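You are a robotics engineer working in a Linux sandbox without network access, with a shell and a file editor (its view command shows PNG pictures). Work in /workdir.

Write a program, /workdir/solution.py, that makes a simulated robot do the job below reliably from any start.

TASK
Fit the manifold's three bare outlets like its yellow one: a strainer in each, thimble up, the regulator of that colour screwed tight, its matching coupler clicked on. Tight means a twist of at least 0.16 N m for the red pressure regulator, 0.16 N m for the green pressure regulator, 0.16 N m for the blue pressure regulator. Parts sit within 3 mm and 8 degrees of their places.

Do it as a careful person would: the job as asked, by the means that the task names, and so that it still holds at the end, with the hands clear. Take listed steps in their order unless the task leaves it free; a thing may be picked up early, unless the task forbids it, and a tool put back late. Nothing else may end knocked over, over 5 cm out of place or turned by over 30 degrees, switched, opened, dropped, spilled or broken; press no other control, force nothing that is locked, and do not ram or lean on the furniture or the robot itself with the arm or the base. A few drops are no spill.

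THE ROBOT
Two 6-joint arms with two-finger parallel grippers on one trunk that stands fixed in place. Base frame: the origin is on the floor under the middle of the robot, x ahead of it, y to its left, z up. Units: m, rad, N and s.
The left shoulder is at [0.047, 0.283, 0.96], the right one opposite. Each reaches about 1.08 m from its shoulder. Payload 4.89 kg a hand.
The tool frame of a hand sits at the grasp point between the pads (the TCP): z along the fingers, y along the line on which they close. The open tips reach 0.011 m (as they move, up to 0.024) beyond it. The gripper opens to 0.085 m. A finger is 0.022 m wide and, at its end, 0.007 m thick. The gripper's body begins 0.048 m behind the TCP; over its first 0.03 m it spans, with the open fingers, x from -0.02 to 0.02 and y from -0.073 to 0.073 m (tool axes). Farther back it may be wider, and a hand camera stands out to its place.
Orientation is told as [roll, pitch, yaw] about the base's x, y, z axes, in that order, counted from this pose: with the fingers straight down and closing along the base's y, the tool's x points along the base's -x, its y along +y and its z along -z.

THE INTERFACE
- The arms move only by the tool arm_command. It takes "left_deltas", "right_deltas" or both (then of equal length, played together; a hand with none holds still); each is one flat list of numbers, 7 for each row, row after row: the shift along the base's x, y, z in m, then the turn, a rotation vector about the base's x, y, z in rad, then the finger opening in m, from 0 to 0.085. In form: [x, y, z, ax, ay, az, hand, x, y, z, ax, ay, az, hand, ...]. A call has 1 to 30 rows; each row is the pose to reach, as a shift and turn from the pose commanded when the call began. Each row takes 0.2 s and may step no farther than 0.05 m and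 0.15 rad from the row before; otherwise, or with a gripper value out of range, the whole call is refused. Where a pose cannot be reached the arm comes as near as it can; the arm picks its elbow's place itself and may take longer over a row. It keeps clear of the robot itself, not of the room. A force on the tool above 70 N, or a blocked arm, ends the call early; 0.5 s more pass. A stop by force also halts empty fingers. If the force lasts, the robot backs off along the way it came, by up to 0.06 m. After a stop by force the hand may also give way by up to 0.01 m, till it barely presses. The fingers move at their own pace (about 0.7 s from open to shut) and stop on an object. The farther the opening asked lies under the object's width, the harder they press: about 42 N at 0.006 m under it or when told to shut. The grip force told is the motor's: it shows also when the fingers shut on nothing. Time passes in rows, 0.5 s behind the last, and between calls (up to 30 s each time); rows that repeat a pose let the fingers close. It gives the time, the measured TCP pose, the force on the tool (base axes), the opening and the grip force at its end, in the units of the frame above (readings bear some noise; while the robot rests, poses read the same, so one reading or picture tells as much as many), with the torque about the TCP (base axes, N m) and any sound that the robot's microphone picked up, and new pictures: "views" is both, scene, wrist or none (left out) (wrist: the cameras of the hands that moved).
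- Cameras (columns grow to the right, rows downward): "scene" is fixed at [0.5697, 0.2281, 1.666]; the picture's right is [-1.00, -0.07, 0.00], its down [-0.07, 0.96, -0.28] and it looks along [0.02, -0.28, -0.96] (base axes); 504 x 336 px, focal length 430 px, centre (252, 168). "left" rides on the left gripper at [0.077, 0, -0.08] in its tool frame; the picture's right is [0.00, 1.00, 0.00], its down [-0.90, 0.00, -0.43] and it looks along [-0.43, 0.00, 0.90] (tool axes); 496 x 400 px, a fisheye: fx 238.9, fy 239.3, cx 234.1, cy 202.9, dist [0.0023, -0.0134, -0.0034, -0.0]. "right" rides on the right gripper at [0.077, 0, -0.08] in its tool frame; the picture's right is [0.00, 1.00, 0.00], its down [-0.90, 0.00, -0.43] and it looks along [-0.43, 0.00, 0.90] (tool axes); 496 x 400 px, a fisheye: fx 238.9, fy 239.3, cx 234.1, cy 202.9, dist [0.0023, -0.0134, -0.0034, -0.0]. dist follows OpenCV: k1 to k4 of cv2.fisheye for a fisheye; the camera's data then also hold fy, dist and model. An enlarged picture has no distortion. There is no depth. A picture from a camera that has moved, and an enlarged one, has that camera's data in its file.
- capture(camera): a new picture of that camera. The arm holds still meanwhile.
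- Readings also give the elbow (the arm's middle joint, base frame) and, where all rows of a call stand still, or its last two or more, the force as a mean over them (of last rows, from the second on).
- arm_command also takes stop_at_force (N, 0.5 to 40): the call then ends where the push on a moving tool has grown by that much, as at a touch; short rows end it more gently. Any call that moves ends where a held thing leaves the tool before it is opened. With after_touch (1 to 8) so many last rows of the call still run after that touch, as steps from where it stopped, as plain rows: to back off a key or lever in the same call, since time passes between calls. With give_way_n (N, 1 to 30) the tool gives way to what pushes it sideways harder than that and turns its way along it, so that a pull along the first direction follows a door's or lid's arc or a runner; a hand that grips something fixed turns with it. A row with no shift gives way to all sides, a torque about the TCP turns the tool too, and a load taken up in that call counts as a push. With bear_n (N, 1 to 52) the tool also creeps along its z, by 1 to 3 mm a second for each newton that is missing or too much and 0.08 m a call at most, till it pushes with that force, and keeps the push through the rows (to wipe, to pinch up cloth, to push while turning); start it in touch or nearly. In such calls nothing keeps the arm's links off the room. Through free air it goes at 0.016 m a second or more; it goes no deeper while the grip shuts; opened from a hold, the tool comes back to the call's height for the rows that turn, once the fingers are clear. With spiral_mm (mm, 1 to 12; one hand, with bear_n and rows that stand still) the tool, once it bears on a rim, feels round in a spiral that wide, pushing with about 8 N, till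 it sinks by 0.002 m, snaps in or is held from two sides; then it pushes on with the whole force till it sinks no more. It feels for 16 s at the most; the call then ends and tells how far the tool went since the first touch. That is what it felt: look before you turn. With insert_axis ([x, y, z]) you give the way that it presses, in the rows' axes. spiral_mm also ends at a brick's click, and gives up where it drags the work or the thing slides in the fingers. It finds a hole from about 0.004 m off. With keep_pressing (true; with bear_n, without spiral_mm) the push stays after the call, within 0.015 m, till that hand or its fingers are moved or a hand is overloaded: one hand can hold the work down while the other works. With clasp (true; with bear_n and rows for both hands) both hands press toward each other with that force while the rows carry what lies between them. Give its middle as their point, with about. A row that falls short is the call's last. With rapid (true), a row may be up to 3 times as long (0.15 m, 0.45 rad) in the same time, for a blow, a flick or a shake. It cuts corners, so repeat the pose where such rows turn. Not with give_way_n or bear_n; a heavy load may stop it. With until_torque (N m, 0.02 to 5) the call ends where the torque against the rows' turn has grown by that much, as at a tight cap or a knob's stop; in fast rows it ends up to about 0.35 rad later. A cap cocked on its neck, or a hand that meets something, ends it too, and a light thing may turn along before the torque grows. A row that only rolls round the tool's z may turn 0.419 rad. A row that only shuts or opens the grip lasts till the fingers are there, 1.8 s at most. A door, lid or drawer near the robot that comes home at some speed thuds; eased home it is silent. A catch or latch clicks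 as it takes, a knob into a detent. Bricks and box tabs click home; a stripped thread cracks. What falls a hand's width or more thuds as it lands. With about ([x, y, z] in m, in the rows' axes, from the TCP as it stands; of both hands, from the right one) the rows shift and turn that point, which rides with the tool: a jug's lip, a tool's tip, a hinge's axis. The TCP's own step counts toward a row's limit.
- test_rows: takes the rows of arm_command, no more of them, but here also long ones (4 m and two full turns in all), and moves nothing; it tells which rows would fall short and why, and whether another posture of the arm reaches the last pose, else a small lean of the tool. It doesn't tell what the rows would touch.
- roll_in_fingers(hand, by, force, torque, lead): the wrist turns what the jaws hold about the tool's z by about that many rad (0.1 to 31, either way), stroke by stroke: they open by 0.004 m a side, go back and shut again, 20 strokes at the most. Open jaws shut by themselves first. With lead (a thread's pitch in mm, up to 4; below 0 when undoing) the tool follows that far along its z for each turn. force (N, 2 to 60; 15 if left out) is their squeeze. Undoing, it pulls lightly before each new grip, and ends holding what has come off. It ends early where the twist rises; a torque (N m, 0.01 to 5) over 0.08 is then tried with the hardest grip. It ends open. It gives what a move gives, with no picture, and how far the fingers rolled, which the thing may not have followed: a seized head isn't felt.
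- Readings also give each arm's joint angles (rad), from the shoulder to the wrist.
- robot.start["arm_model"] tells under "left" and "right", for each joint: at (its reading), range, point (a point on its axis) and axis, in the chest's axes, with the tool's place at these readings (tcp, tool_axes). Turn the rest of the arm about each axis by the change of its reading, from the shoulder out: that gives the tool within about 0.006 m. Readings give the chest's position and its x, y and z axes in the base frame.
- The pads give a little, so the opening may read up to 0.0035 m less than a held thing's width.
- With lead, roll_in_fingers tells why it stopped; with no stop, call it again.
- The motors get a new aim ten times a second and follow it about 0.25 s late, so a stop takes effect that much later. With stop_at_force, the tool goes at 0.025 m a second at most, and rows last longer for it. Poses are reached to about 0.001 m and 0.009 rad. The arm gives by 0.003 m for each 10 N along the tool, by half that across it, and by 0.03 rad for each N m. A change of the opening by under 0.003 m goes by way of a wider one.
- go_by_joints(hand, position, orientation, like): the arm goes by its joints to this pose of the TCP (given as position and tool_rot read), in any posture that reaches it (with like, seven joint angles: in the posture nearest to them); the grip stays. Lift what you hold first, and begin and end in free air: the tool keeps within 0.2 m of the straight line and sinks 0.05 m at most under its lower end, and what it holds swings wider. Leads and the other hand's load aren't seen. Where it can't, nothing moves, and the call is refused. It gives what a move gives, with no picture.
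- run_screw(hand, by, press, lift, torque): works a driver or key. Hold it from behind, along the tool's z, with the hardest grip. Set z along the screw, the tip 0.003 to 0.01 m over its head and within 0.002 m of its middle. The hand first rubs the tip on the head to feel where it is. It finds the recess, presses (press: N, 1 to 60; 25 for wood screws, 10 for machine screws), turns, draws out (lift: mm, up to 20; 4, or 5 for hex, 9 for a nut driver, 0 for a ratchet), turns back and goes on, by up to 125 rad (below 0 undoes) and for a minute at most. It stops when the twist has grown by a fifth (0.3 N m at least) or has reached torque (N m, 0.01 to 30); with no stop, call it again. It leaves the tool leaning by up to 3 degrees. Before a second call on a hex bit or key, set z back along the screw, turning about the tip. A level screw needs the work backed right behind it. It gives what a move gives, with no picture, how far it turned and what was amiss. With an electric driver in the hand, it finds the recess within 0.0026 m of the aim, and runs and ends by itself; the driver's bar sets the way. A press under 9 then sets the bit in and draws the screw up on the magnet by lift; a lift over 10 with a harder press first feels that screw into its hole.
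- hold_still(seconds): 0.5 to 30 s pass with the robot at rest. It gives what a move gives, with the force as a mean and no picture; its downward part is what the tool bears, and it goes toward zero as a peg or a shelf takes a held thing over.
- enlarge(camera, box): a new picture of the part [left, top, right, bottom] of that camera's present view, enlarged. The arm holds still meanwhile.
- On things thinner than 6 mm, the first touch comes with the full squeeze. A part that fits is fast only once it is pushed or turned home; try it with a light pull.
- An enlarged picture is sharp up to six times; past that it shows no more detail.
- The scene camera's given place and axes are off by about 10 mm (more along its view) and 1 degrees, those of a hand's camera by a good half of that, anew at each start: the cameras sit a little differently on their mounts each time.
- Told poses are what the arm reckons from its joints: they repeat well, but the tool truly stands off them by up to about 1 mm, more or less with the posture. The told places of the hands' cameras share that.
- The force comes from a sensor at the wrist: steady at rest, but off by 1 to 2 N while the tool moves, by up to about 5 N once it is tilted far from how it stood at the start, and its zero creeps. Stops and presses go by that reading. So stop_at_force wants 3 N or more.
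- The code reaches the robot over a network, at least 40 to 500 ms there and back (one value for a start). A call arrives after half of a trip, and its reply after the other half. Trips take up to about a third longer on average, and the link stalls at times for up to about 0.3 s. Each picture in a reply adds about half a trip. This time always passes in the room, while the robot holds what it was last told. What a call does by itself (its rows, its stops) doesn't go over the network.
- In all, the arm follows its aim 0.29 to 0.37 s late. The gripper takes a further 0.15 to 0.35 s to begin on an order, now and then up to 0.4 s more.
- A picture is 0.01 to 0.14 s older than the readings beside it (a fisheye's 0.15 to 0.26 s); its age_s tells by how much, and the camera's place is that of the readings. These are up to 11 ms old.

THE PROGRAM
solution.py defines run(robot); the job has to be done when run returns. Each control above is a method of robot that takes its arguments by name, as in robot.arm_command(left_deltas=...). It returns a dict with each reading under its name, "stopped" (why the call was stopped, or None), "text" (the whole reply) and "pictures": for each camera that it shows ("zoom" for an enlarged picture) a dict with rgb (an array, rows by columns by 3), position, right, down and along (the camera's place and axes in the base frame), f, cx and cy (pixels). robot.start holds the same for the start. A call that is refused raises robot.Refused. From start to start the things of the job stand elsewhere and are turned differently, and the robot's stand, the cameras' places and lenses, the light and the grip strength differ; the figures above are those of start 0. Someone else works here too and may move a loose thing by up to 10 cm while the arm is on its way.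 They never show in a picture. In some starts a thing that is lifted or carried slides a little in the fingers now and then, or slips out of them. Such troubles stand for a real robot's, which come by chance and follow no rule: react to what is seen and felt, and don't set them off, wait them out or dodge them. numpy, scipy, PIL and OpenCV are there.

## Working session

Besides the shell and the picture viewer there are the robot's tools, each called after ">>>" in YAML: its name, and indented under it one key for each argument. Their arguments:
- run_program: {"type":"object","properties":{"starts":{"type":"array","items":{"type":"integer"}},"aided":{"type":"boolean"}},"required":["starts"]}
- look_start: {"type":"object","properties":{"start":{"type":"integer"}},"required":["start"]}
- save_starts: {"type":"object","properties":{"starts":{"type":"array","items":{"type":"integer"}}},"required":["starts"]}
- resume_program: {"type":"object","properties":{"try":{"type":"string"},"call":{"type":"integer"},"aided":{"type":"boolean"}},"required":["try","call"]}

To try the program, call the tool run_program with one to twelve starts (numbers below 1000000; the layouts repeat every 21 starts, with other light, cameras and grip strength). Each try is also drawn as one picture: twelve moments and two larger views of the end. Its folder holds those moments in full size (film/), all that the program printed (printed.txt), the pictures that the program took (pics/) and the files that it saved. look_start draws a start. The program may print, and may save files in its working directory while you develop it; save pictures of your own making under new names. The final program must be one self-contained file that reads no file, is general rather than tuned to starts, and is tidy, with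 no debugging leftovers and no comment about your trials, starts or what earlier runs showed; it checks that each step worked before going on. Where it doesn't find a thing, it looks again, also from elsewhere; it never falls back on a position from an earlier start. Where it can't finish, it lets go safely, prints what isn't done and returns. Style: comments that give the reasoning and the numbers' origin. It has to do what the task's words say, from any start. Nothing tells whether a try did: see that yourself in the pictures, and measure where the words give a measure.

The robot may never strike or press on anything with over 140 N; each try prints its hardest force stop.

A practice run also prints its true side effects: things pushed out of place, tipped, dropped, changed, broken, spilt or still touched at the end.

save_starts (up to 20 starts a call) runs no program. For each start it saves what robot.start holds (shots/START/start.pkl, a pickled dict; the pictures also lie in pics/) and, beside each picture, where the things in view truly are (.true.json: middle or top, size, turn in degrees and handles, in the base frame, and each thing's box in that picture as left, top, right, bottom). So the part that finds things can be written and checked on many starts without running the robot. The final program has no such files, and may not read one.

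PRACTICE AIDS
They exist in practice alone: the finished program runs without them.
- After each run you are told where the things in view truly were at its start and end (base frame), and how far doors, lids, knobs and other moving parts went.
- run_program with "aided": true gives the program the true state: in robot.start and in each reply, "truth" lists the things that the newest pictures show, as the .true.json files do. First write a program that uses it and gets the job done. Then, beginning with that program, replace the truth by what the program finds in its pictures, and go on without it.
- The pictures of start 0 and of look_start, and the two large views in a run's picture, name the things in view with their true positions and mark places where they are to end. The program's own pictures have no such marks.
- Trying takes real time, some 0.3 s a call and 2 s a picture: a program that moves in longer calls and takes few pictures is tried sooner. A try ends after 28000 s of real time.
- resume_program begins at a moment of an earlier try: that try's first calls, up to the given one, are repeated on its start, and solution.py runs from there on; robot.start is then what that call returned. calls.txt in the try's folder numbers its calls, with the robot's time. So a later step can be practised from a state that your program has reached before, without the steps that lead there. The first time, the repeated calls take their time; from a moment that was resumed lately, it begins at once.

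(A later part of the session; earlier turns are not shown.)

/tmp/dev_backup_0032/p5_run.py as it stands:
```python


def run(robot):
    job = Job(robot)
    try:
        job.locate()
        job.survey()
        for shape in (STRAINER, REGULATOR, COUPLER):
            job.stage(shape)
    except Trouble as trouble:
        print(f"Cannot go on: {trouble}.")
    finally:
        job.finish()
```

```bash
cd /workdir; cat dev/p4_job.py
```

```text
# ------------------------------------------------------------------ the job

CLEAR_HEIGHT = 0.215        # of the TCP over the bench: a held regulator clears the stacks by 20 mm
HOVER = 0.10                # the same for the tips to clear any loose part by 12 mm
TIGHT = 0.16                # N m, as the task asks
GOOD_MATCH, SURE_MATCH = 0.42, 0.55     # a part's own shape mostly scores over 0.55, anything else under 0.35
STEPS = ("strainer", "regulator", "tightening", "coupler", "clicking")
TRIES = 10


@dataclass
class Plan:
    cost: float
    hand: Hand = None
    grip: Grip = None
    pick_yaw: float = 0.0
    place_yaw: float = 0.0


class Job:
    """The steps of the job, with what they have found out so far."""

    def __init__(self, robot):
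        self.robot = robot
        self.hands = [Hand(robot, side) for side in ("left", "right")]
        self.calibrated, self.working, self.bench = [], None, None
        self.steps_done = dict.fromkeys(COLOURS, 0)
        self.failures = {shape: dict.fromkeys(COLOURS, 0) for shape in WAYS}
        self.last_seen = {}

    # Getting about

    def park(self, hand):
        self.travel(hand, Pose(np.array([0.45, hand.sign * 0.45, 1.1]), 0.0))

    def use(self, hand):
        """Makes way for a hand."""
        if hand is not self.working:
            self.park(*(other for other in self.hands if other is not hand))
            self.working = hand

    def travel(self, hand, goal):
        """Goes up, across and down, no higher than it takes to clear everything by the widest margin."""
        start = hand.pose()
        if self.bench is None:
            hand.go(goal)
            return
        room, floor = Room(self.bench), self.bench.height
        height = floor + HOVER
        for pose in start.at_height(floor).path_to(goal.at_height(floor), 0.01):
            placed = hand.outline(pose, hand.opening if hand.held is None else hand.grip.width)
            # A loose part may have been moved into the way unseen.
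            over_parts = floor + REGULATOR.height + 10 * MM - placed[:, 2].min()
            height = max(height, floor + max(room.overlaps(placed)[-1], over_parts))
        corners = [pose.at_height(height) for pose in (start, goal) if pose.position[2] < height - MM]
        hand.go(*corners, goal)

    def nearest_hand(self, point, hands):
        return min(hands, key=lambda hand: apart(hand.base, point))

    # Finding the manifold

    def first_views(self):
        """Pictures that may show the manifold: those at hand, then more and more from elsewhere."""
        for picture in self.robot.start["pictures"].values():
            yield View(picture)
        between = np.mean([hand.position() for hand in self.hands], axis=0)
        for ahead, aside in ((0.2, 0.0), (0.2, 0.25), (0.2, -0.25), (0.0, 0.5), (0.0, -0.5)):
            point = between + [ahead, aside, 0.0]
            hand = self.nearest_hand(point, self.hands)
            self.use(hand)
            hand.go(hand.vantage(point, between[2], 0.0))
            yield hand.picture()

    def locate(self):
        """Finds the manifold and makes sure of it from above; chance rows of colour score under 0.1."""
        for view in self.first_views():
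            score, outlets = find_manifold(view, USUAL_BENCH)
            if score > 0.1:
                rough = Bench(outlets)
                hand = self.nearest_hand(rough.middle, self.hands)
                self.use(hand)
                hand.go(hand.vantage(rough.middle, USUAL_BENCH + 0.28, rough.facing))
                score, outlets = find_manifold(hand.picture(), USUAL_BENCH)
                if score > 0.2:
                    self.bench = Bench(outlets)
                    return
        raise Trouble("the manifold is nowhere to be seen")

    def calibrate(self, hand):
        """Finds how a hand's camera sits, and where the manifold is, from six views of the outlets.

        Turning about the vertical tells where the tool's axis lies in the picture,
        the outlets' spacing tells their distance, and tilting tells their height.
        """
        bench, views, sightings = self.bench, [], {}
        colours = list(bench.outlets)
        heading = np.arctan2(bench.along[1], bench.along[0])
        # The mount's offset and turn, the manifold's middle and heading, and how sure each is.
        guess = np.r_[np.zeros(6), bench.middle, heading]
        doubts = np.r_[[6 * MM] * 3, [0.01] * 3, [30 * MM] * 3, 0.1]

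        def outlet(x, n):
            return Body(OUTLET, colours[n], x[6:9] + (n - 1.5) * OUTLET_SPACING * level(x[9]), UP)

        def sight(view, x, span):
            view.place(x[:6])
            for n in (1, 2, 3):
                seen = match(view, outlet(x, n), span, rise=5 * MM)
                if seen.score > GOOD_MATCH:
                    sightings[view, n] = view.project(seen.foot), view.scale(seen.foot)

        def misses(x):
            for view in views:
                view.place(x[:6])
            return np.ravel([(view.project(outlet(x, n).foot) - pixel) / scale / MM
                             for (view, n), (pixel, scale) in sightings.items()])

        def solve(x):
            # The arm's own errors leave misses of about 0.4 mm.
            return least_squares(lambda x: np.r_[misses(x), 0.4 * (x - guess) / doubts], x,
                                 loss="soft_l1", f_scale=0.5, x_scale=doubts).x

        self.use(hand)
        hand.opening, x, target = 0.085, guess, outlet(guess, 2).foot
        for yaw, tilt in ((0, 0), (1.3, 0), (1.3, 0.5), (0, 0.6), (-1.3, 0.5), (-1.3, 0)):
            self.travel(hand, hand.vantage(target, bench.height + CLEAR_HEIGHT, bench.facing + yaw, tilt))
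            if not views:
                view = hand.picture()
                wood = view.project(bench.spot(*np.mgrid[-0.15:0.15:0.005, -0.14:-0.03:0.005]))
                hand.gains = gains_for(sample(view.picture["rgb"], wood), WOOD)
            views.append(hand.zoom(target, 0.11))
            sight(views[-1], x, 22 * MM)
            x = solve(x)
        sightings.clear()
        for view in views:
            sight(view, x, 4 * MM)
        x = solve(x)
        if len(sightings) < 9 or np.median(np.abs(misses(x))) > 0.8:
            raise Trouble(f"the {hand.side} camera could not be calibrated")
        hand.mount = x[:6]
        if self.calibrated:
            hand.bias = x[6:9] - bench.middle
        else:
            self.bench = Bench([outlet(x, n) for n in range(4)])
        self.calibrated.append(hand)

    # Finding the parts

    def close_look(self, hand, body, span, without=(), **doubts):
        """Matches a body, whose place is known to within `span`, in an enlarged picture."""
        shape = body.shape
        heights = shape.section[:, 1]
        view = hand.zoom(body.at((heights.min() + heights.max()) / 2), shape.radius + np.ptp(heights) / 3 + span)
        self.bench.mask(view, [body, *without], above=body.at(heights.min())[2])
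        if hand.held is not None:
            view.cover(hand.load().slices(), margin=3)
        return match(view, body, span, **doubts)

    def examine(self, hand, wide, colour, point):
        """The part, if any, that makes a patch of colour; one that was dropped may lie pointing anywhere."""
        shapes = (REGULATOR, COUPLER, STRAINER) if colour == "red" else (REGULATOR, COUPLER)
        standing = [resting(shape, colour, self.bench.height, point) for shape in shapes]
        lying = [resting(shape, colour, self.bench.height, point, heading, slope) for shape in shapes
                 for slope in LYING_SLOPES[shape] for heading in np.arange(24) * np.pi / 12]
        view = None
        for guesses, lean in ((standing, 1e-4), (lying, 0.1)):
            guesses = sorted((match_colour(wide, guess, 20 * MM) for guess in guesses), key=lambda guess: -guess.score)
            if guesses[0].score > 0.45:
                if view is None:
                    view = hand.zoom(point + 0.01 * UP, 0.055)
                    self.bench.mask(view)
                best = max((match(view, guess, 6 * MM, lean=lean) for guess in guesses[:16]), key=lambda part: part.score)
                if best.score > GOOD_MATCH:
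                    return best
        return None

    def look(self, hand, centre, radius):
        """Brings the list of loose parts up to date round a point of the bench."""
        bench, view = self.bench, hand.zoom(centre, radius)
        clear = view.clear.copy()

        def steep(point):
            return point is not None and apart(point, view.eye) < 1.4 * (view.eye[2] - point[2])

        for part in [part for part in bench.loose if steep(part.foot)]:
            bench.mask(view, [part])
            if view.share_seen(part) > 0.9 and match_colour(view, part, 4 * MM).score < 0.4:
                bench.loose.remove(part)
            view.clear = clear.copy()

        bench.mask(view)
        patches = []
        for colour in COLOURS:
            paint = view.paint[colour] * view.clear
            count, labels, _, centres = cv2.connectedComponentsWithStats(widen(paint > 0.3, 3))
            for n in range(1, count):
                point = view.point_at(centres[n] + 0.5, bench.height + 12 * MM)
                if steep(point):
                    area = paint[labels == n].sum() / (view.scale(point) * MM) ** 2
                    patches.append((area, colour, point, labels == n))
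        # Large patches go first: a regulator's red ring is then not taken for a strainer.
        for area, colour, point, patch in sorted(patches, key=lambda patch: -patch[0]):
            if 20 < area < 3000 and view.clear[patch].mean() > 0.3:
                part = self.examine(hand, view, colour, point)
                if part is not None:
                    # There is one of each kind but for the strainers, and no two stand in one place.
                    bench.loose = [other for other in bench.loose if apart(other.foot, part.foot) > 15 * MM
                                   and (other.kind() != part.kind() or part.shape is STRAINER)] + [part]
                    view.cover(part.slices(), margin=2)

    def look_over(self, point, hands, turned=0.0):
        """Looks down on a point and on both sides of it; the plain picture is too coarse for a strainer."""
        bench, hand = self.bench, self.nearest_hand(point, hands)
        self.use(hand)
        hand.opening = 0.085
        yaw = hand.heading(point) + turned if turned else bench.facing
        self.travel(hand, hand.vantage(point, bench.height + CLEAR_HEIGHT, yaw))
        bench.note_boxes(hand.picture())
        for behind in (-0.09, 0.05):
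            self.look(hand, point + behind * bench.behind, 0.125)

    def survey(self):
        """Calibrates the hands that reach the manifold, and lets each look over its side of the bench."""
        middle = self.bench.middle
        hands = sorted(self.hands, key=lambda hand: apart(hand.base, middle))
        hands = hands[:1] + [hand for hand in hands[1:] if apart(hand.base, middle) < 1.05]
        places = [-0.27, -0.09, 0.09, 0.27]
        for hand in hands * 2:
            if hand not in self.calibrated:
                try:
                    self.calibrate(hand)
                except Trouble as trouble:
                    print(f"Calibrating: {trouble}.")
                    continue
                for along in list(places):
                    if self.nearest_hand(self.bench.spot(along, -0.02), hands) is hand:
                        self.look_over(self.bench.spot(along, -0.02), hands)
                        places.remove(along)
        if not self.calibrated:
            raise Trouble("neither camera could be calibrated")
        for along in places:
            self.look_over(self.bench.spot(along, -0.02), self.calibrated)

    def search(self, kind):
        """Looks for a part that is not where it was seen: round that place, then everywhere."""
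        bench = self.bench
        clues = [np.r_[place[:2], bench.height] for part, place in self.last_seen.items() if part.kind() == kind]
        near, places = (clues or [bench.middle])[-1], [(clue, 0.0) for clue in clues[:-3:-1]]
        # Turned far round, the camera stands over the far side and sees behind the manifold.
        for behind, turned in ((-0.02, 0.0), (0.02, 2.2), (-0.12, -1.2)):
            row = bench.spot(np.array([0.0, -0.18, 0.18, -0.36, 0.36]), behind)
            places += [(point, turned) for point in sorted(row, key=lambda point: apart(point, near))]
        for point, turned in places:
            self.look_over(point, self.calibrated, turned)
            if any(part.kind() == kind for part in bench.loose):
                return True
        return False

    # Planning

    def pose_cost(self, hand, room, pose, opening):
        """How tight a pose is; it is out of the question if the arm can't get there and up again."""
        if hand.reaches(pose) and hand.reaches(pose.at_height(self.bench.height + CLEAR_HEIGHT), FULL_STRETCH):
            return room.cost(hand.outline(pose, opening))
        return np.inf

    def yaw_costs(self, hand, room, part, grip):
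        """The yaws at which a hand might hold a part, and what each costs."""
        yaws = grip.yaws(part, self.bench.facing)
        return yaws, np.array([self.pose_cost(hand, room, grip.pose(part, yaw), grip.opening()) for yaw in yaws])

    def best_yaw(self, hand, room, part, grip):
        yaws, costs = self.yaw_costs(hand, room, part, grip)
        # Other things equal, the camera stays on the robot's side, with the clearest view.
        costs += 0.4 * np.abs(yaws - self.bench.facing)
        return costs.min(), yaws[costs.argmin()]

    def plan(self, part, goal, under=(), grips=None):
        """The easiest way to take a part to a goal with one grip; it has no hand if there is none."""
        here, there = Room(self.bench, [part]), Room(self.bench, [part, *under])
        best = Plan(np.inf)
        for grip, hand in itertools.product(grips or grips_for(part), self.calibrated):
            cost = grip.cost + 0.5 * (hand is not self.working)
            if cost < best.cost:
                pick, pick_yaw = self.best_yaw(hand, here, part, grip)
                if cost + pick < best.cost:
                    place, place_yaw = self.best_yaw(hand, there, goal, grip)
                    if cost + pick + place < best.cost:
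                        best = Plan(cost + pick + place, hand, grip, pick_yaw, place_yaw)
        return best

    def plan_grip(self, part, under=(), grips=None):
        """The easiest way to get at a part where it is."""
        plan = self.plan(part, part, under, grips)
        if plan.hand is None:
            raise Trouble("there is no room to get at it")
        return plan

    def free_spot(self, hand, tilt):
        """The best spot and yaw to set the held part down with a tilt, in front of the manifold; or None."""
        bench, room = self.bench, Room(self.bench)
        columns = bench.columns()

        def spot_cost(spot):
< truncated lines 308-390 >
...   # A chamfer's knock can end the move early, so it goes on for as long as it gets deeper.
        for _ in range(4):
            before = depth()
            hand.feel(hand.pose().shifted((way.rest - 5 * MM - before) * UP), 6)
            if depth() < way.rest + 1.5 * MM or depth() > before - MM:
                break
        if depth() > way.inside:
            hand.send([np.zeros(6)] * 3, bear_n=8, spiral_mm=4, insert_axis=[0, 0, -1])
        if depth() > way.inside:
            raise Trouble("it did not go in")
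        bench.fitted[colour].append(replace(hand.load(), axis=UP))
        hand.let_go()

    def put_down(self, hand):
        """Sets the held part on clear bench: on its foot if the wrist can lean that far, else as it hangs."""
        upright = hand.upright_tilt()
        stands = replace(hand.held, axis=Pose(UP, 0.0, upright).axes() @ hand.held.axis).rights_itself()
        for tilt in (upright, hand.grip.tilt) if stands else (hand.grip.tilt,):
            if place := self.free_spot(hand, tilt):
                break
        else:
            raise Trouble("there is no room to put the part down")
        spot, yaw = place
        self.travel(hand, hand.pose_for(spot + 20 * MM * UP, yaw, tilt))
        hand.feel(hand.pose_for(spot - 6 * MM * UP, yaw, tilt), 4)
        hand.let_go()
        # It rocks or rolls when it is let go.
        self.look_over(spot, [hand])

    def clear_outlet(self, colour):
        """Pinches off whatever lies across an outlet's rim, as a strainer does that has tipped in its seat."""
        strainer = self.bench.seat(STRAINER, colour)
        # Such a strainer sticks out by 22 mm from the axis; the tips stay 1.5 mm over the rim.
        grips = [Grip(40 * MM, 1.5 * MM - WAYS[STRAINER].home, 5 * tilt, tilt) for tilt in REACHING_TILTS]
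        plan = self.plan_grip(strainer, self.bench.stack(colour), grips)
        hand, pose = plan.hand, plan.grip.pose(strainer, plan.place_yaw)
        self.use(hand)
        hand.opening = plan.grip.opening()
        self.travel(hand, pose.shifted(30 * MM * UP))
        hand.reach_down(pose)
        hand.set_fingers(0.0)
        if hand.read("width") > 3 * MM:
            hand.hold(strainer)
            hand.grip = replace(plan.grip, width=float(hand.read("width")))
            self.put_down(hand)

    # Making a part fast

    def plan_strokes(self, colour):
        """The hand and grip that turn a regulator best, and the first and last yaw of their stroke."""
        regulator, room = self.bench.seat(REGULATOR, colour), Room(self.bench, self.bench.stack(colour))
        options = []
        for tilt, hand in itertools.product(REACHING_TILTS, self.calibrated):
            grip = replace(UPRIGHT_GRIPS[REGULATOR][0], tilt=tilt)
            yaws, costs = self.yaw_costs(hand, room, regulator, grip)
            for free, stroke in itertools.groupby(zip(yaws, costs), key=lambda entry: entry[1] < 5):
                stroke = [yaw for yaw, _ in stroke][::-1]
                if free and len(stroke) > 4:
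                    # The seconds that all strokes take: 6 for each new grip, and a tilt is worth avoiding.
                    seconds = 6 * THREAD_TURN / (stroke[0] - stroke[-1]) + 100 * tilt + 15 * (hand is not self.working)
                    options.append((seconds, hand, grip, stroke[0], stroke[-1]))
        if not options:
            raise Trouble("there is no room to turn the regulator")
        return min(options, key=lambda option: option[0])[1:]

    def screw(self, colour):
        """Runs a regulator down with a light grip, which slips before it can strip, and then tightens it."""
        stack, way = self.bench.stack(colour), WAYS[REGULATOR]
        hand, grip, first, last = self.plan_strokes(colour)
        regulator, home = stack[-1], stack[0].foot[2] + way.home
        pitch = (way.rest - way.home) / THREAD_TURN
        self.use(hand)
        hand.opening = grip.opening()
        self.travel(hand, grip.pose(regulator, (first + last) / 2).shifted(60 * MM * UP))
        seen = self.close_look(hand, regulator, 4 * MM, stack, rise=0.5 * MM)
        if seen.score > GOOD_MATCH:
            regulator.foot[:2] = seen.foot[:2]
        hand.reach_down(grip.pose(regulator, (first + last) / 2))

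        def swing(end, push=None, **options):
            """Turns round the regulator: open and centred on it, or holding it and pushing it down."""
            start = hand.pose().yaw
            # Upright, only the last joint turns, so it may go fast without leaving the axis.
            count = int(abs(end - start) / (ROW_TURN if grip.tilt else 3 * ROW_TURN)) + 1
            path = [grip.pose(regulator, yaw) for yaw in np.linspace(start, end, count + 1)]
            if push is None:
                return hand.follow(path[1:], rapid=not grip.tilt)
            pushed = [pose.shifted(-push / STIFFNESS * UP) for pose in path]
            return hand.follow(pushed[1:], path[0], rapid=not grip.tilt, **options)

        def twist():
            # The torque about the regulator's axis, which a tilted hand's TCP is beside.
            lever = hand.position() - regulator.foot
            return (hand.read("wrist_torque") + np.cross(lever, hand.force()))[2]

        def tighten():
            """Turns on in small steps with the full grip; tells the twist that was reached."""
            if hand.pose().yaw < last + 0.5:
                swing(last + 0.5)
            slack, reached = twist(), 0.0
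            hand.set_fingers(0.0)
            # Over the last 0.45 rad the seal's drag grows to 0.29 N m.  Then the nut bottoms,
            # and a step adds 0.3 N m at the most.
            for step in range(20):
                swing(hand.pose().yaw - 0.025, push=0.0)
                reached = max(reached, twist() - slack)
                if reached > 0.35 or (step > 3 and reached < 0.07):
                    break
            hand.set_fingers(grip.opening())
            return reached

        turned = 0.0
        for _ in range(int(1.6 * THREAD_TURN / (first - last)) + 3):
            swing(first)
            hand.set_fingers(grip.width - 3 * MM)
            # Pushing with 4 N lets the thread catch and covers a stroke's travel of 1.4 mm.
            met = swing(last, push=4.0, until_torque=0.1)
            stroke = first - hand.pose().yaw
            turned += stroke
            regulator.foot[2] = max(regulator.foot[2] - pitch * stroke, home)
            hand.set_fingers(grip.opening())
            # Two readings go into the twist, each with an error of up to 0.03 N m.
            if (met or turned > 1.2 * THREAD_TURN) and tighten() > TIGHT + 0.06:
                regulator.foot[2] = home
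                return
        raise Trouble("the regulator does not get tight")

    def click(self, colour):
        """Pushes a coupler home with the shut fingertips, for it would slide through a weak grip."""
        stack, seat = self.bench.stack(colour), self.bench.seat(COUPLER, colour)
        coupler = stack[-1]
        plan = self.plan_grip(coupler, stack, [Grip(0.0, COUPLER.height, 5 * tilt, tilt) for tilt in REACHING_TILTS])
        hand, above = plan.hand, plan.grip.pose(coupler, plan.place_yaw).shifted(6 * MM * UP)
        self.use(hand)
        self.travel(hand, above)
        hand.set_fingers(0.0)
        hand.snapped = False
        # It snaps at about 16 N; the second push is for a stiff one.
        for force in (24, 36):
            if not hand.snapped:
                hand.feel(plan.grip.pose(seat, plan.place_yaw).shifted(-(force + 6) / STIFFNESS * UP), force)
        hand.opening = UPRIGHT_GRIPS[COUPLER][0].opening()
        hand.go(above)
        if not hand.snapped:
            raise Trouble("it did not click")

    # Checking

    def find_on_outlet(self, shape, colour, heights):
        """The part that stands on an outlet at one of these heights, or None; looks from three sides."""
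        bench, hand = self.bench, self.working
        stack, seat = bench.stack(colour), bench.seat(shape, colour)
        for aside in (None, 1.0, -1.0):
            if aside is not None or apart(hand.position(), seat.foot) > 15 * MM:
                pose = hand.vantage(seat.foot, bench.height + CLEAR_HEIGHT, bench.facing + (aside or 0.0))
            else:
                # A hand that has just let go only has to draw its tips off the part.
                pose = hand.pose().at_height(seat.at(shape.height + TIPS + 20 * MM)[2])
            self.travel(hand, pose)
            guesses = [replace(seat, foot=stack[0].foot + height * UP) for height in heights]
            seen = [self.close_look(hand, guess, 5 * MM, stack, lean=0.05) for guess in guesses]
            if seen := [part for part in seen if part.score > GOOD_MATCH]:
                # The camera looks from 25 degrees aside, so taken at a wrong height a part seems off the axis.
                return min(seen, key=lambda part: apart(part.foot, seat.foot))
        return None

    def sits_true(self, part, colour, height):
        """Whether a part is in its place, a little more closely than the 3 mm and 8 degrees asked."""
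        foot = self.bench.outlets[colour].foot + height * UP
        return np.linalg.norm(part.foot - foot) < 2.5 * MM and part.axis[2] > np.cos(np.radians(7))

    def review(self, shape, colour):
        """Finds out what became of a part that was to go on an outlet; one that sits badly counts as loose."""
        bench, rest = self.bench, WAYS[shape].rest
        seen = self.find_on_outlet(shape, colour, [rest])
        bench.fitted[colour] = [part for part in bench.fitted[colour] if part.shape is not shape]
        self.steps_done[colour] = STEPS.index(shape.name)
        if seen is None:
            if shape is STRAINER:
                self.clear_outlet(colour)
            raise Trouble(f"no {shape.name} stands on the outlet")
        if not self.sits_true(seen, colour, rest):
            bench.loose.append(seen)
            raise Trouble(f"the {shape.name} does not sit true")
        bench.fitted[colour].append(replace(seen, axis=UP))
        self.steps_done[colour] += 1

    # The whole job

    def next_move(self, shape, colours, failures):
        """Of the parts that are still to go on these outlets, the easiest, with its outlet and plan."""
        bench = self.bench
        parts = sorted((part for part in bench.loose if part.shape is shape), key=lambda part: part.foot @ bench.along)
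        if shape is STRAINER:
            # Strainers are all alike, so they go to the outlets in the order in which they stand.
            pairs = zip(parts, sorted(colours, key=lambda colour: bench.outlets[colour].foot @ bench.along))
        else:
            pairs = [(part, part.colour) for part in parts if part.colour in colours]
        moves = [(part, colour, self.plan(part, bench.seat(shape, colour), bench.stack(colour))
                  if part.upright() else Plan(np.inf)) for part, colour in pairs]
        return min(moves, key=lambda move: min(move[2].cost, 50) + 5 * failures[move[1]], default=None)

    def relay(self, part):
        """Stands a part where it is easy to get at, for no one grip takes it to its outlet."""
        plan = self.plan_grip(part)
        self.pick(part, plan)
        self.put_down(plan.hand)

    def fit(self, part, colour, plan):
        """Takes a part to its outlet and checks it there."""
        hand = plan.hand
        self.use(hand)
        if part.shape is REGULATOR:
            # The regulator hides the strainer for good, so this is the last chance to see it upset.
            self.review(STRAINER, colour)
        self.pick(part, plan)
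        try:
            self.insert(hand, colour, plan.place_yaw)
        except Trouble as trouble:
            # A part that has left the fingers may still have come down on its outlet.
            print(f"Setting the {part.shape.name} on the {colour} outlet: {trouble}.")
            self.last_seen[part] = hand.position()
            self.recover()
        self.review(part.shape, colour)
        del self.last_seen[part]

    def recover(self):
        """Gets the working hand empty and open after a step went wrong."""
        hand = self.working
        for _ in range(3):
            try:
                if hand.held is not None:
                    self.put_down(hand)
                elif hand.opening < hand.read("width") + MM:
                    hand.set_fingers(min(float(hand.read("width")) + 10 * MM, 0.085))
                return
            except Trouble as trouble:
                print(f"Putting a part down: {trouble}.")

    def stage(self, shape):
        """Puts one kind of part on every outlet that is ready for it."""
        failures, step = self.failures[shape], STEPS.index(shape.name)
        while colours := [colour for colour in COLOURS if self.steps_done[colour] == step and failures[colour] < TRIES]:
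            colour = min(colours, key=failures.get)
            try:
                move = self.next_move(shape, colours, failures)
                if move is None:
                    if not self.search(self.bench.seat(shape, colour).kind()):
                        failures[colour] += TRIES / 2
                    continue
                part, colour, plan = move
                if plan.hand is None:
                    failures[colour] += 1
                    self.relay(part)
                    continue
                self.fit(part, colour, plan)
                if shape is not STRAINER:
                    self.make_fast(shape, colour)
            except Trouble as trouble:
                print(f"The {shape.name} for the {colour} outlet: {trouble}.")
                failures[colour] += 1
                self.recover()

    def make_fast(self, shape, colour):
        """Screws a regulator down or clicks a coupler on, and checks that it is home."""
        way, fasten = WAYS[shape], self.screw if shape is REGULATOR else self.click
        for _ in range(3):
            try:
                fasten(colour)
                seen = self.find_on_outlet(shape, colour, [way.home, way.rest])
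                if seen is None or not self.sits_true(seen, colour, way.home):
                    raise Trouble("it is not home")
                self.bench.fitted[colour][-1] = replace(seen, axis=UP)
                self.steps_done[colour] += 1
                return
            except Trouble as trouble:
                print(f"Making the {colour} {shape.name} fast: {trouble}.")
                self.recover()

    def finish(self):
        """Leaves both hands empty and clear, and says what is not done."""
        if self.working is not None:
            self.recover()
            try:
                self.park(self.working)
            except Trouble as trouble:
                print(f"Drawing back: {trouble}.")
        for colour, count in self.steps_done.items():
            if count < len(STEPS):
                print(f"Not done on the {colour} outlet: {', '.join(STEPS[count:])}.")
```

```bash
cd /workdir; sed -n 300,395p dev/p4_job.py; cat dev/p5_run.py; cat dev/p3_bench.py
```

```text
        return plan

    def free_spot(self, hand, tilt):
        """The best spot and yaw to set the held part down with a tilt, in front of the manifold; or None."""
        bench, room = self.bench, Room(self.bench)
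        columns = bench.columns()

        def spot_cost(spot):
            # The next grip wants 70 mm of room, and may be the other hand's.
            gap = np.min(np.linalg.norm(columns[:, :2] - spot[:2], axis=1) - columns[:, 2])
            stretch = max(apart(other.base, spot) for other in self.calibrated)
            return 40 * max(0.07 - gap, 0) + 10 * max(stretch - 0.82, 0) + apart(spot, hand.position())

        spots = bench.spot(*np.mgrid[-0.2:0.21:0.02, -0.15:-0.06:0.02]).reshape(-1, 3)
        least, best = np.inf, None
        for spot in sorted(spots, key=spot_cost):
            base = spot_cost(spot)
            for yaw in bench.facing + np.arange(-12, 13) * np.pi / 12:
                pose = hand.pose_for(spot + MM * UP, yaw, tilt)
                # A part that stays lying should point at the robot, for the slanted grip.
                cost = base + 0.2 * abs(yaw - bench.facing) + 2 * (1 + pose.axes() @ hand.held.axis @ bench.behind)
                if cost < least:
                    cost += self.pose_cost(hand, room, pose, hand.grip.opening())
                if cost < least:
                    least, best = cost, (spot, yaw)
        return best

    # Handling a part

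    def pick(self, part, plan):
        bench, hand, grip = self.bench, plan.hand, plan.grip
        self.use(hand)
        hand.opening = grip.opening()
        self.travel(hand, grip.pose(part, plan.pick_yaw).at_height(part.foot[2] + HOVER))
        # Somebody may have moved the part or put another beside it, so the last look is from here.
        known, self.last_seen[part] = list(bench.loose), part.foot
        self.look(hand, part.foot, 0.085)
        if part not in bench.loose:
            raise Trouble("the part is no longer where it was")
        seen = self.close_look(hand, part, 5 * MM)
        if seen.score > GOOD_MATCH:
            part.foot = seen.foot
        pose = grip.pose(part, plan.pick_yaw)
        if bench.loose != known and self.pose_cost(hand, Room(bench, [part]), pose, grip.opening()) > 1:
            raise Trouble("something new stands by the part")
        hand.go(pose.at_height(part.rings()[..., 2].max() + TIPS + 10 * MM))
        bench.loose.remove(part)
        hand.reach_down(pose)
        hand.set_fingers(0.0)
        # The pads give, so the opening reads up to 1.5 mm less than the width that they hold.
        if abs(hand.read("width") + 0.6 * MM - grip.width) > max(2 * MM, 0.1 * grip.width):
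            raise Trouble("the fingers did not close on the part")
        hand.hold(part)
        hand.grip = grip

    def check_load(self, hand):
        """Measures how far the part has slid down between the pads, which hide too much of it for a free fit."""
        part, side = hand.load(), hand.axes()[:, 1]
        view = hand.zoom(part.at(part.shape.height / 2), part.shape.radius + 0.35 * part.shape.height + 8 * MM)

        def fit(slide):
            # The shift along the closing line only takes up what the calibration has left.
            return match_edges(view, lambda x: replace(part, foot=part.foot - (slide + x[0]) * UP + x[1] * side),
                               [2 * MM, MM])

        seen = max(map(fit, np.arange(0, 15, 2) * MM), key=lambda seen: seen.score)
        if seen.foot[2] < part.foot[2]:
            hand.hold(seen)

    def insert(self, hand, colour, yaw):
        """Sets the held part on an outlet and lets go of it there."""
        bench, shape = self.bench, hand.held.shape
        way, stack = WAYS[shape], bench.stack(colour)
        rim = stack[0].foot.copy()

        def pose(height):
            return hand.pose_for(rim + height * UP, yaw, hand.upright_tilt())

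        def depth():
            return hand.load().foot[2] - rim[2]

        # From 30 mm over its entry the part leaves the seat in view.
        self.travel(hand, pose(way.entry + 30 * MM))
        self.check_load(hand)
        under = stack[-1] if shape is COUPLER else stack[0]
        seen = self.close_look(hand, under, 3 * MM, stack[:stack.index(under)], rise=0.5 * MM)
        if seen.score > GOOD_MATCH:
            rim[:2] = seen.foot[:2]
        hand.go(pose(way.entry + 6 * MM))
        hand.settle(pose(way.entry + 6 * MM))
        # A chamfer's knock can end the move early, so it goes on for as long as it gets deeper.
        for _ in range(4):
            before = depth()
            hand.feel(hand.pose().shifted((way.rest - 5 * MM - before) * UP), 6)
            if depth() < way.rest + 1.5 * MM or depth() > before - MM:
                break


def run(robot):
    job = Job(robot)
    try:
        job.locate()
        job.survey()
        # A strainer that is found upset sends its outlet back to the first stage.
        for shape in (STRAINER, REGULATOR) * 3 + (COUPLER,):
            job.stage(shape)
    except Trouble as trouble:
        print(f"Cannot go on: {trouble}.")
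    finally:
        job.finish()


# ---------------------------------------------------------------- the bench

STACK_HEIGHT = 0.150        # of a finished outlet over the bench; nothing near it is taller
BOX_HEIGHT = 0.11           # of the batteries with their terminals


class Bench:
    """What is known to stand on the bench: the manifold, the parts and the dark boxes behind."""

    def __init__(self, outlets):
        self.outlets = {outlet.colour: outlet for outlet in outlets}
        self.middle = np.mean([outlet.foot for outlet in outlets], axis=0)
        self.height = self.middle[2] - RIM_OVER_BENCH
        self.along = unit(outlets[-1].foot - outlets[0].foot)
        side = np.cross(UP, self.along)
        self.behind = side * np.sign(side @ self.middle)
        self.facing = np.arctan2(self.behind[1], self.behind[0])
        self.fitted = {colour: [] for colour in COLOURS}
        self.fitted["yellow"] = [self.seat(shape, "yellow") for shape in (REGULATOR, COUPLER)]
        self.loose = []
        self.cells = self.spot(*np.mgrid[-0.45:0.45:0.006, 0.04:0.22:0.006])
        self.seen_dark, self.seen_through = np.zeros((2, *self.cells.shape[:2]), bool)

    def spot(self, along, behind):
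        """Points of the bench top, counted from the manifold's middle."""
        return (self.middle - RIM_OVER_BENCH * UP + np.multiply.outer(along, self.along)
                + np.multiply.outer(behind, self.behind))

    def seat(self, shape, colour):
        """A part as it will sit on an outlet."""
        foot = self.outlets[colour].foot + WAYS[shape].home * UP
        return Body(shape, "red" if shape is STRAINER else colour, foot, UP)

    def stack(self, colour):
        return [self.outlets[colour], *self.fitted[colour]]

    def posts(self, along, behind, radius, top):
        spots = self.spot(*np.broadcast_arrays(along, behind)).reshape(-1, 3)
        return np.column_stack(np.broadcast_arrays(*spots[:, :2].T, radius, self.height + top))

    def note_boxes(self, view):
        """Carves the boxes out of a picture: where light wood shows through, nothing stands."""
        red, green, blue = cv2.split(view.rgb + 6)
        dark = (green < 0.55 * np.percentile(green, 70)) & (red < 1.2 * blue)
        # Closing the mask by 5 pixels fills the white lettering.
        dark = 1 - widen(1 - widen(dark, 5), 5).astype(np.float32)
        for height in (0.0, 0.04, 0.08):
            pixels = view.project(self.cells + height * UP)
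            self.seen_dark |= sample(dark * view.clear, pixels) > 0.5
            self.seen_through |= sample((1 - dark) * view.clear, pixels) > 0.5

    def columns(self, without=()):
        """Everything on the bench as upright columns (x, y, radius, top)."""
        pipe = self.posts(np.arange(-0.140, 0.137, 0.006), 0.0, 18.5 * MM, 42 * MM)
        bolts = self.posts([[-0.072], [0.072]], [-0.027, 0.027], 7 * MM, 9 * MM)
        # A box is at least five cells wide; plank gaps and black nuts are not.
        dark = (self.seen_dark & ~self.seen_through).astype(np.uint8)
        cells = self.cells[cv2.morphologyEx(dark, cv2.MORPH_OPEN, np.ones((5, 5))) > 0]
        boxes = np.column_stack([cells[:, :2], np.tile([5 * MM, self.height + BOX_HEIGHT], (len(cells), 1))])
        bodies = sum((self.stack(colour) for colour in self.outlets), self.loose)
        return np.vstack([pipe, bolts, boxes, *(body.columns() for body in bodies if body not in without)])

    def mask(self, view, without=(), above=0.0):
        """Covers in a view what is known to be there, except for what lies under a height."""
        columns = self.columns(without)
        view.cover(np.vstack([[x, y, z] + radius * CIRCLE[::2] for z in (self.height, top)])
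                   for x, y, radius, top in columns[columns[:, 3] > above])


# A pose costs more with each of these margins that the hand does not keep.
MARGINS = np.array([1.5, 3, 5, 8, 12, 20]) * MM
CROWDING_COSTS = (0.0, 0.1, 0.5, 1.2, 3.0, 7.0, np.inf)


class Room:
    """Maps of how high things stand on the bench, grown by each of the margins."""
    CELL, CELLS = 1.5 * MM, 1000

    def __init__(self, bench, without=()):
        self.corner = bench.middle[:2] - self.CELL * self.CELLS / 2
        self.maps = np.full((len(MARGINS), self.CELLS, self.CELLS), bench.height, np.float32)
        # A clear jug does not show, so the far side of the bench counts as built up.
        far_side = bench.posts(np.arange(-0.6, 0.6, 0.03), 0.245, 0.1, STACK_HEIGHT)
        columns = np.vstack([bench.columns(without), far_side])
        for x, y, radius, top in columns[np.argsort(columns[:, 3])]:
            centre = np.round(([x, y] - self.corner) / self.CELL * 16).astype(int)
            for margin, heights in zip(MARGINS, self.maps):
                cv2.circle(heights, centre, int((radius + margin) / self.CELL * 16), top + margin, -1, shift=4)

    def overlaps(self, points):
        """For each margin, how far the points would have to rise to keep it."""
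        x, y = np.clip((points[:, :2] - self.corner) / self.CELL + 0.5, 0, self.CELLS - 1).astype(int).T
        return (self.maps[:, y, x] - points[:, 2]).max(axis=1)

    def cost(self, points):
        """How tight a place is for points; things stand on the bench, so the way down to it is no tighter."""
        return CROWDING_COSTS[np.count_nonzero(self.overlaps(points) > 0)]
```

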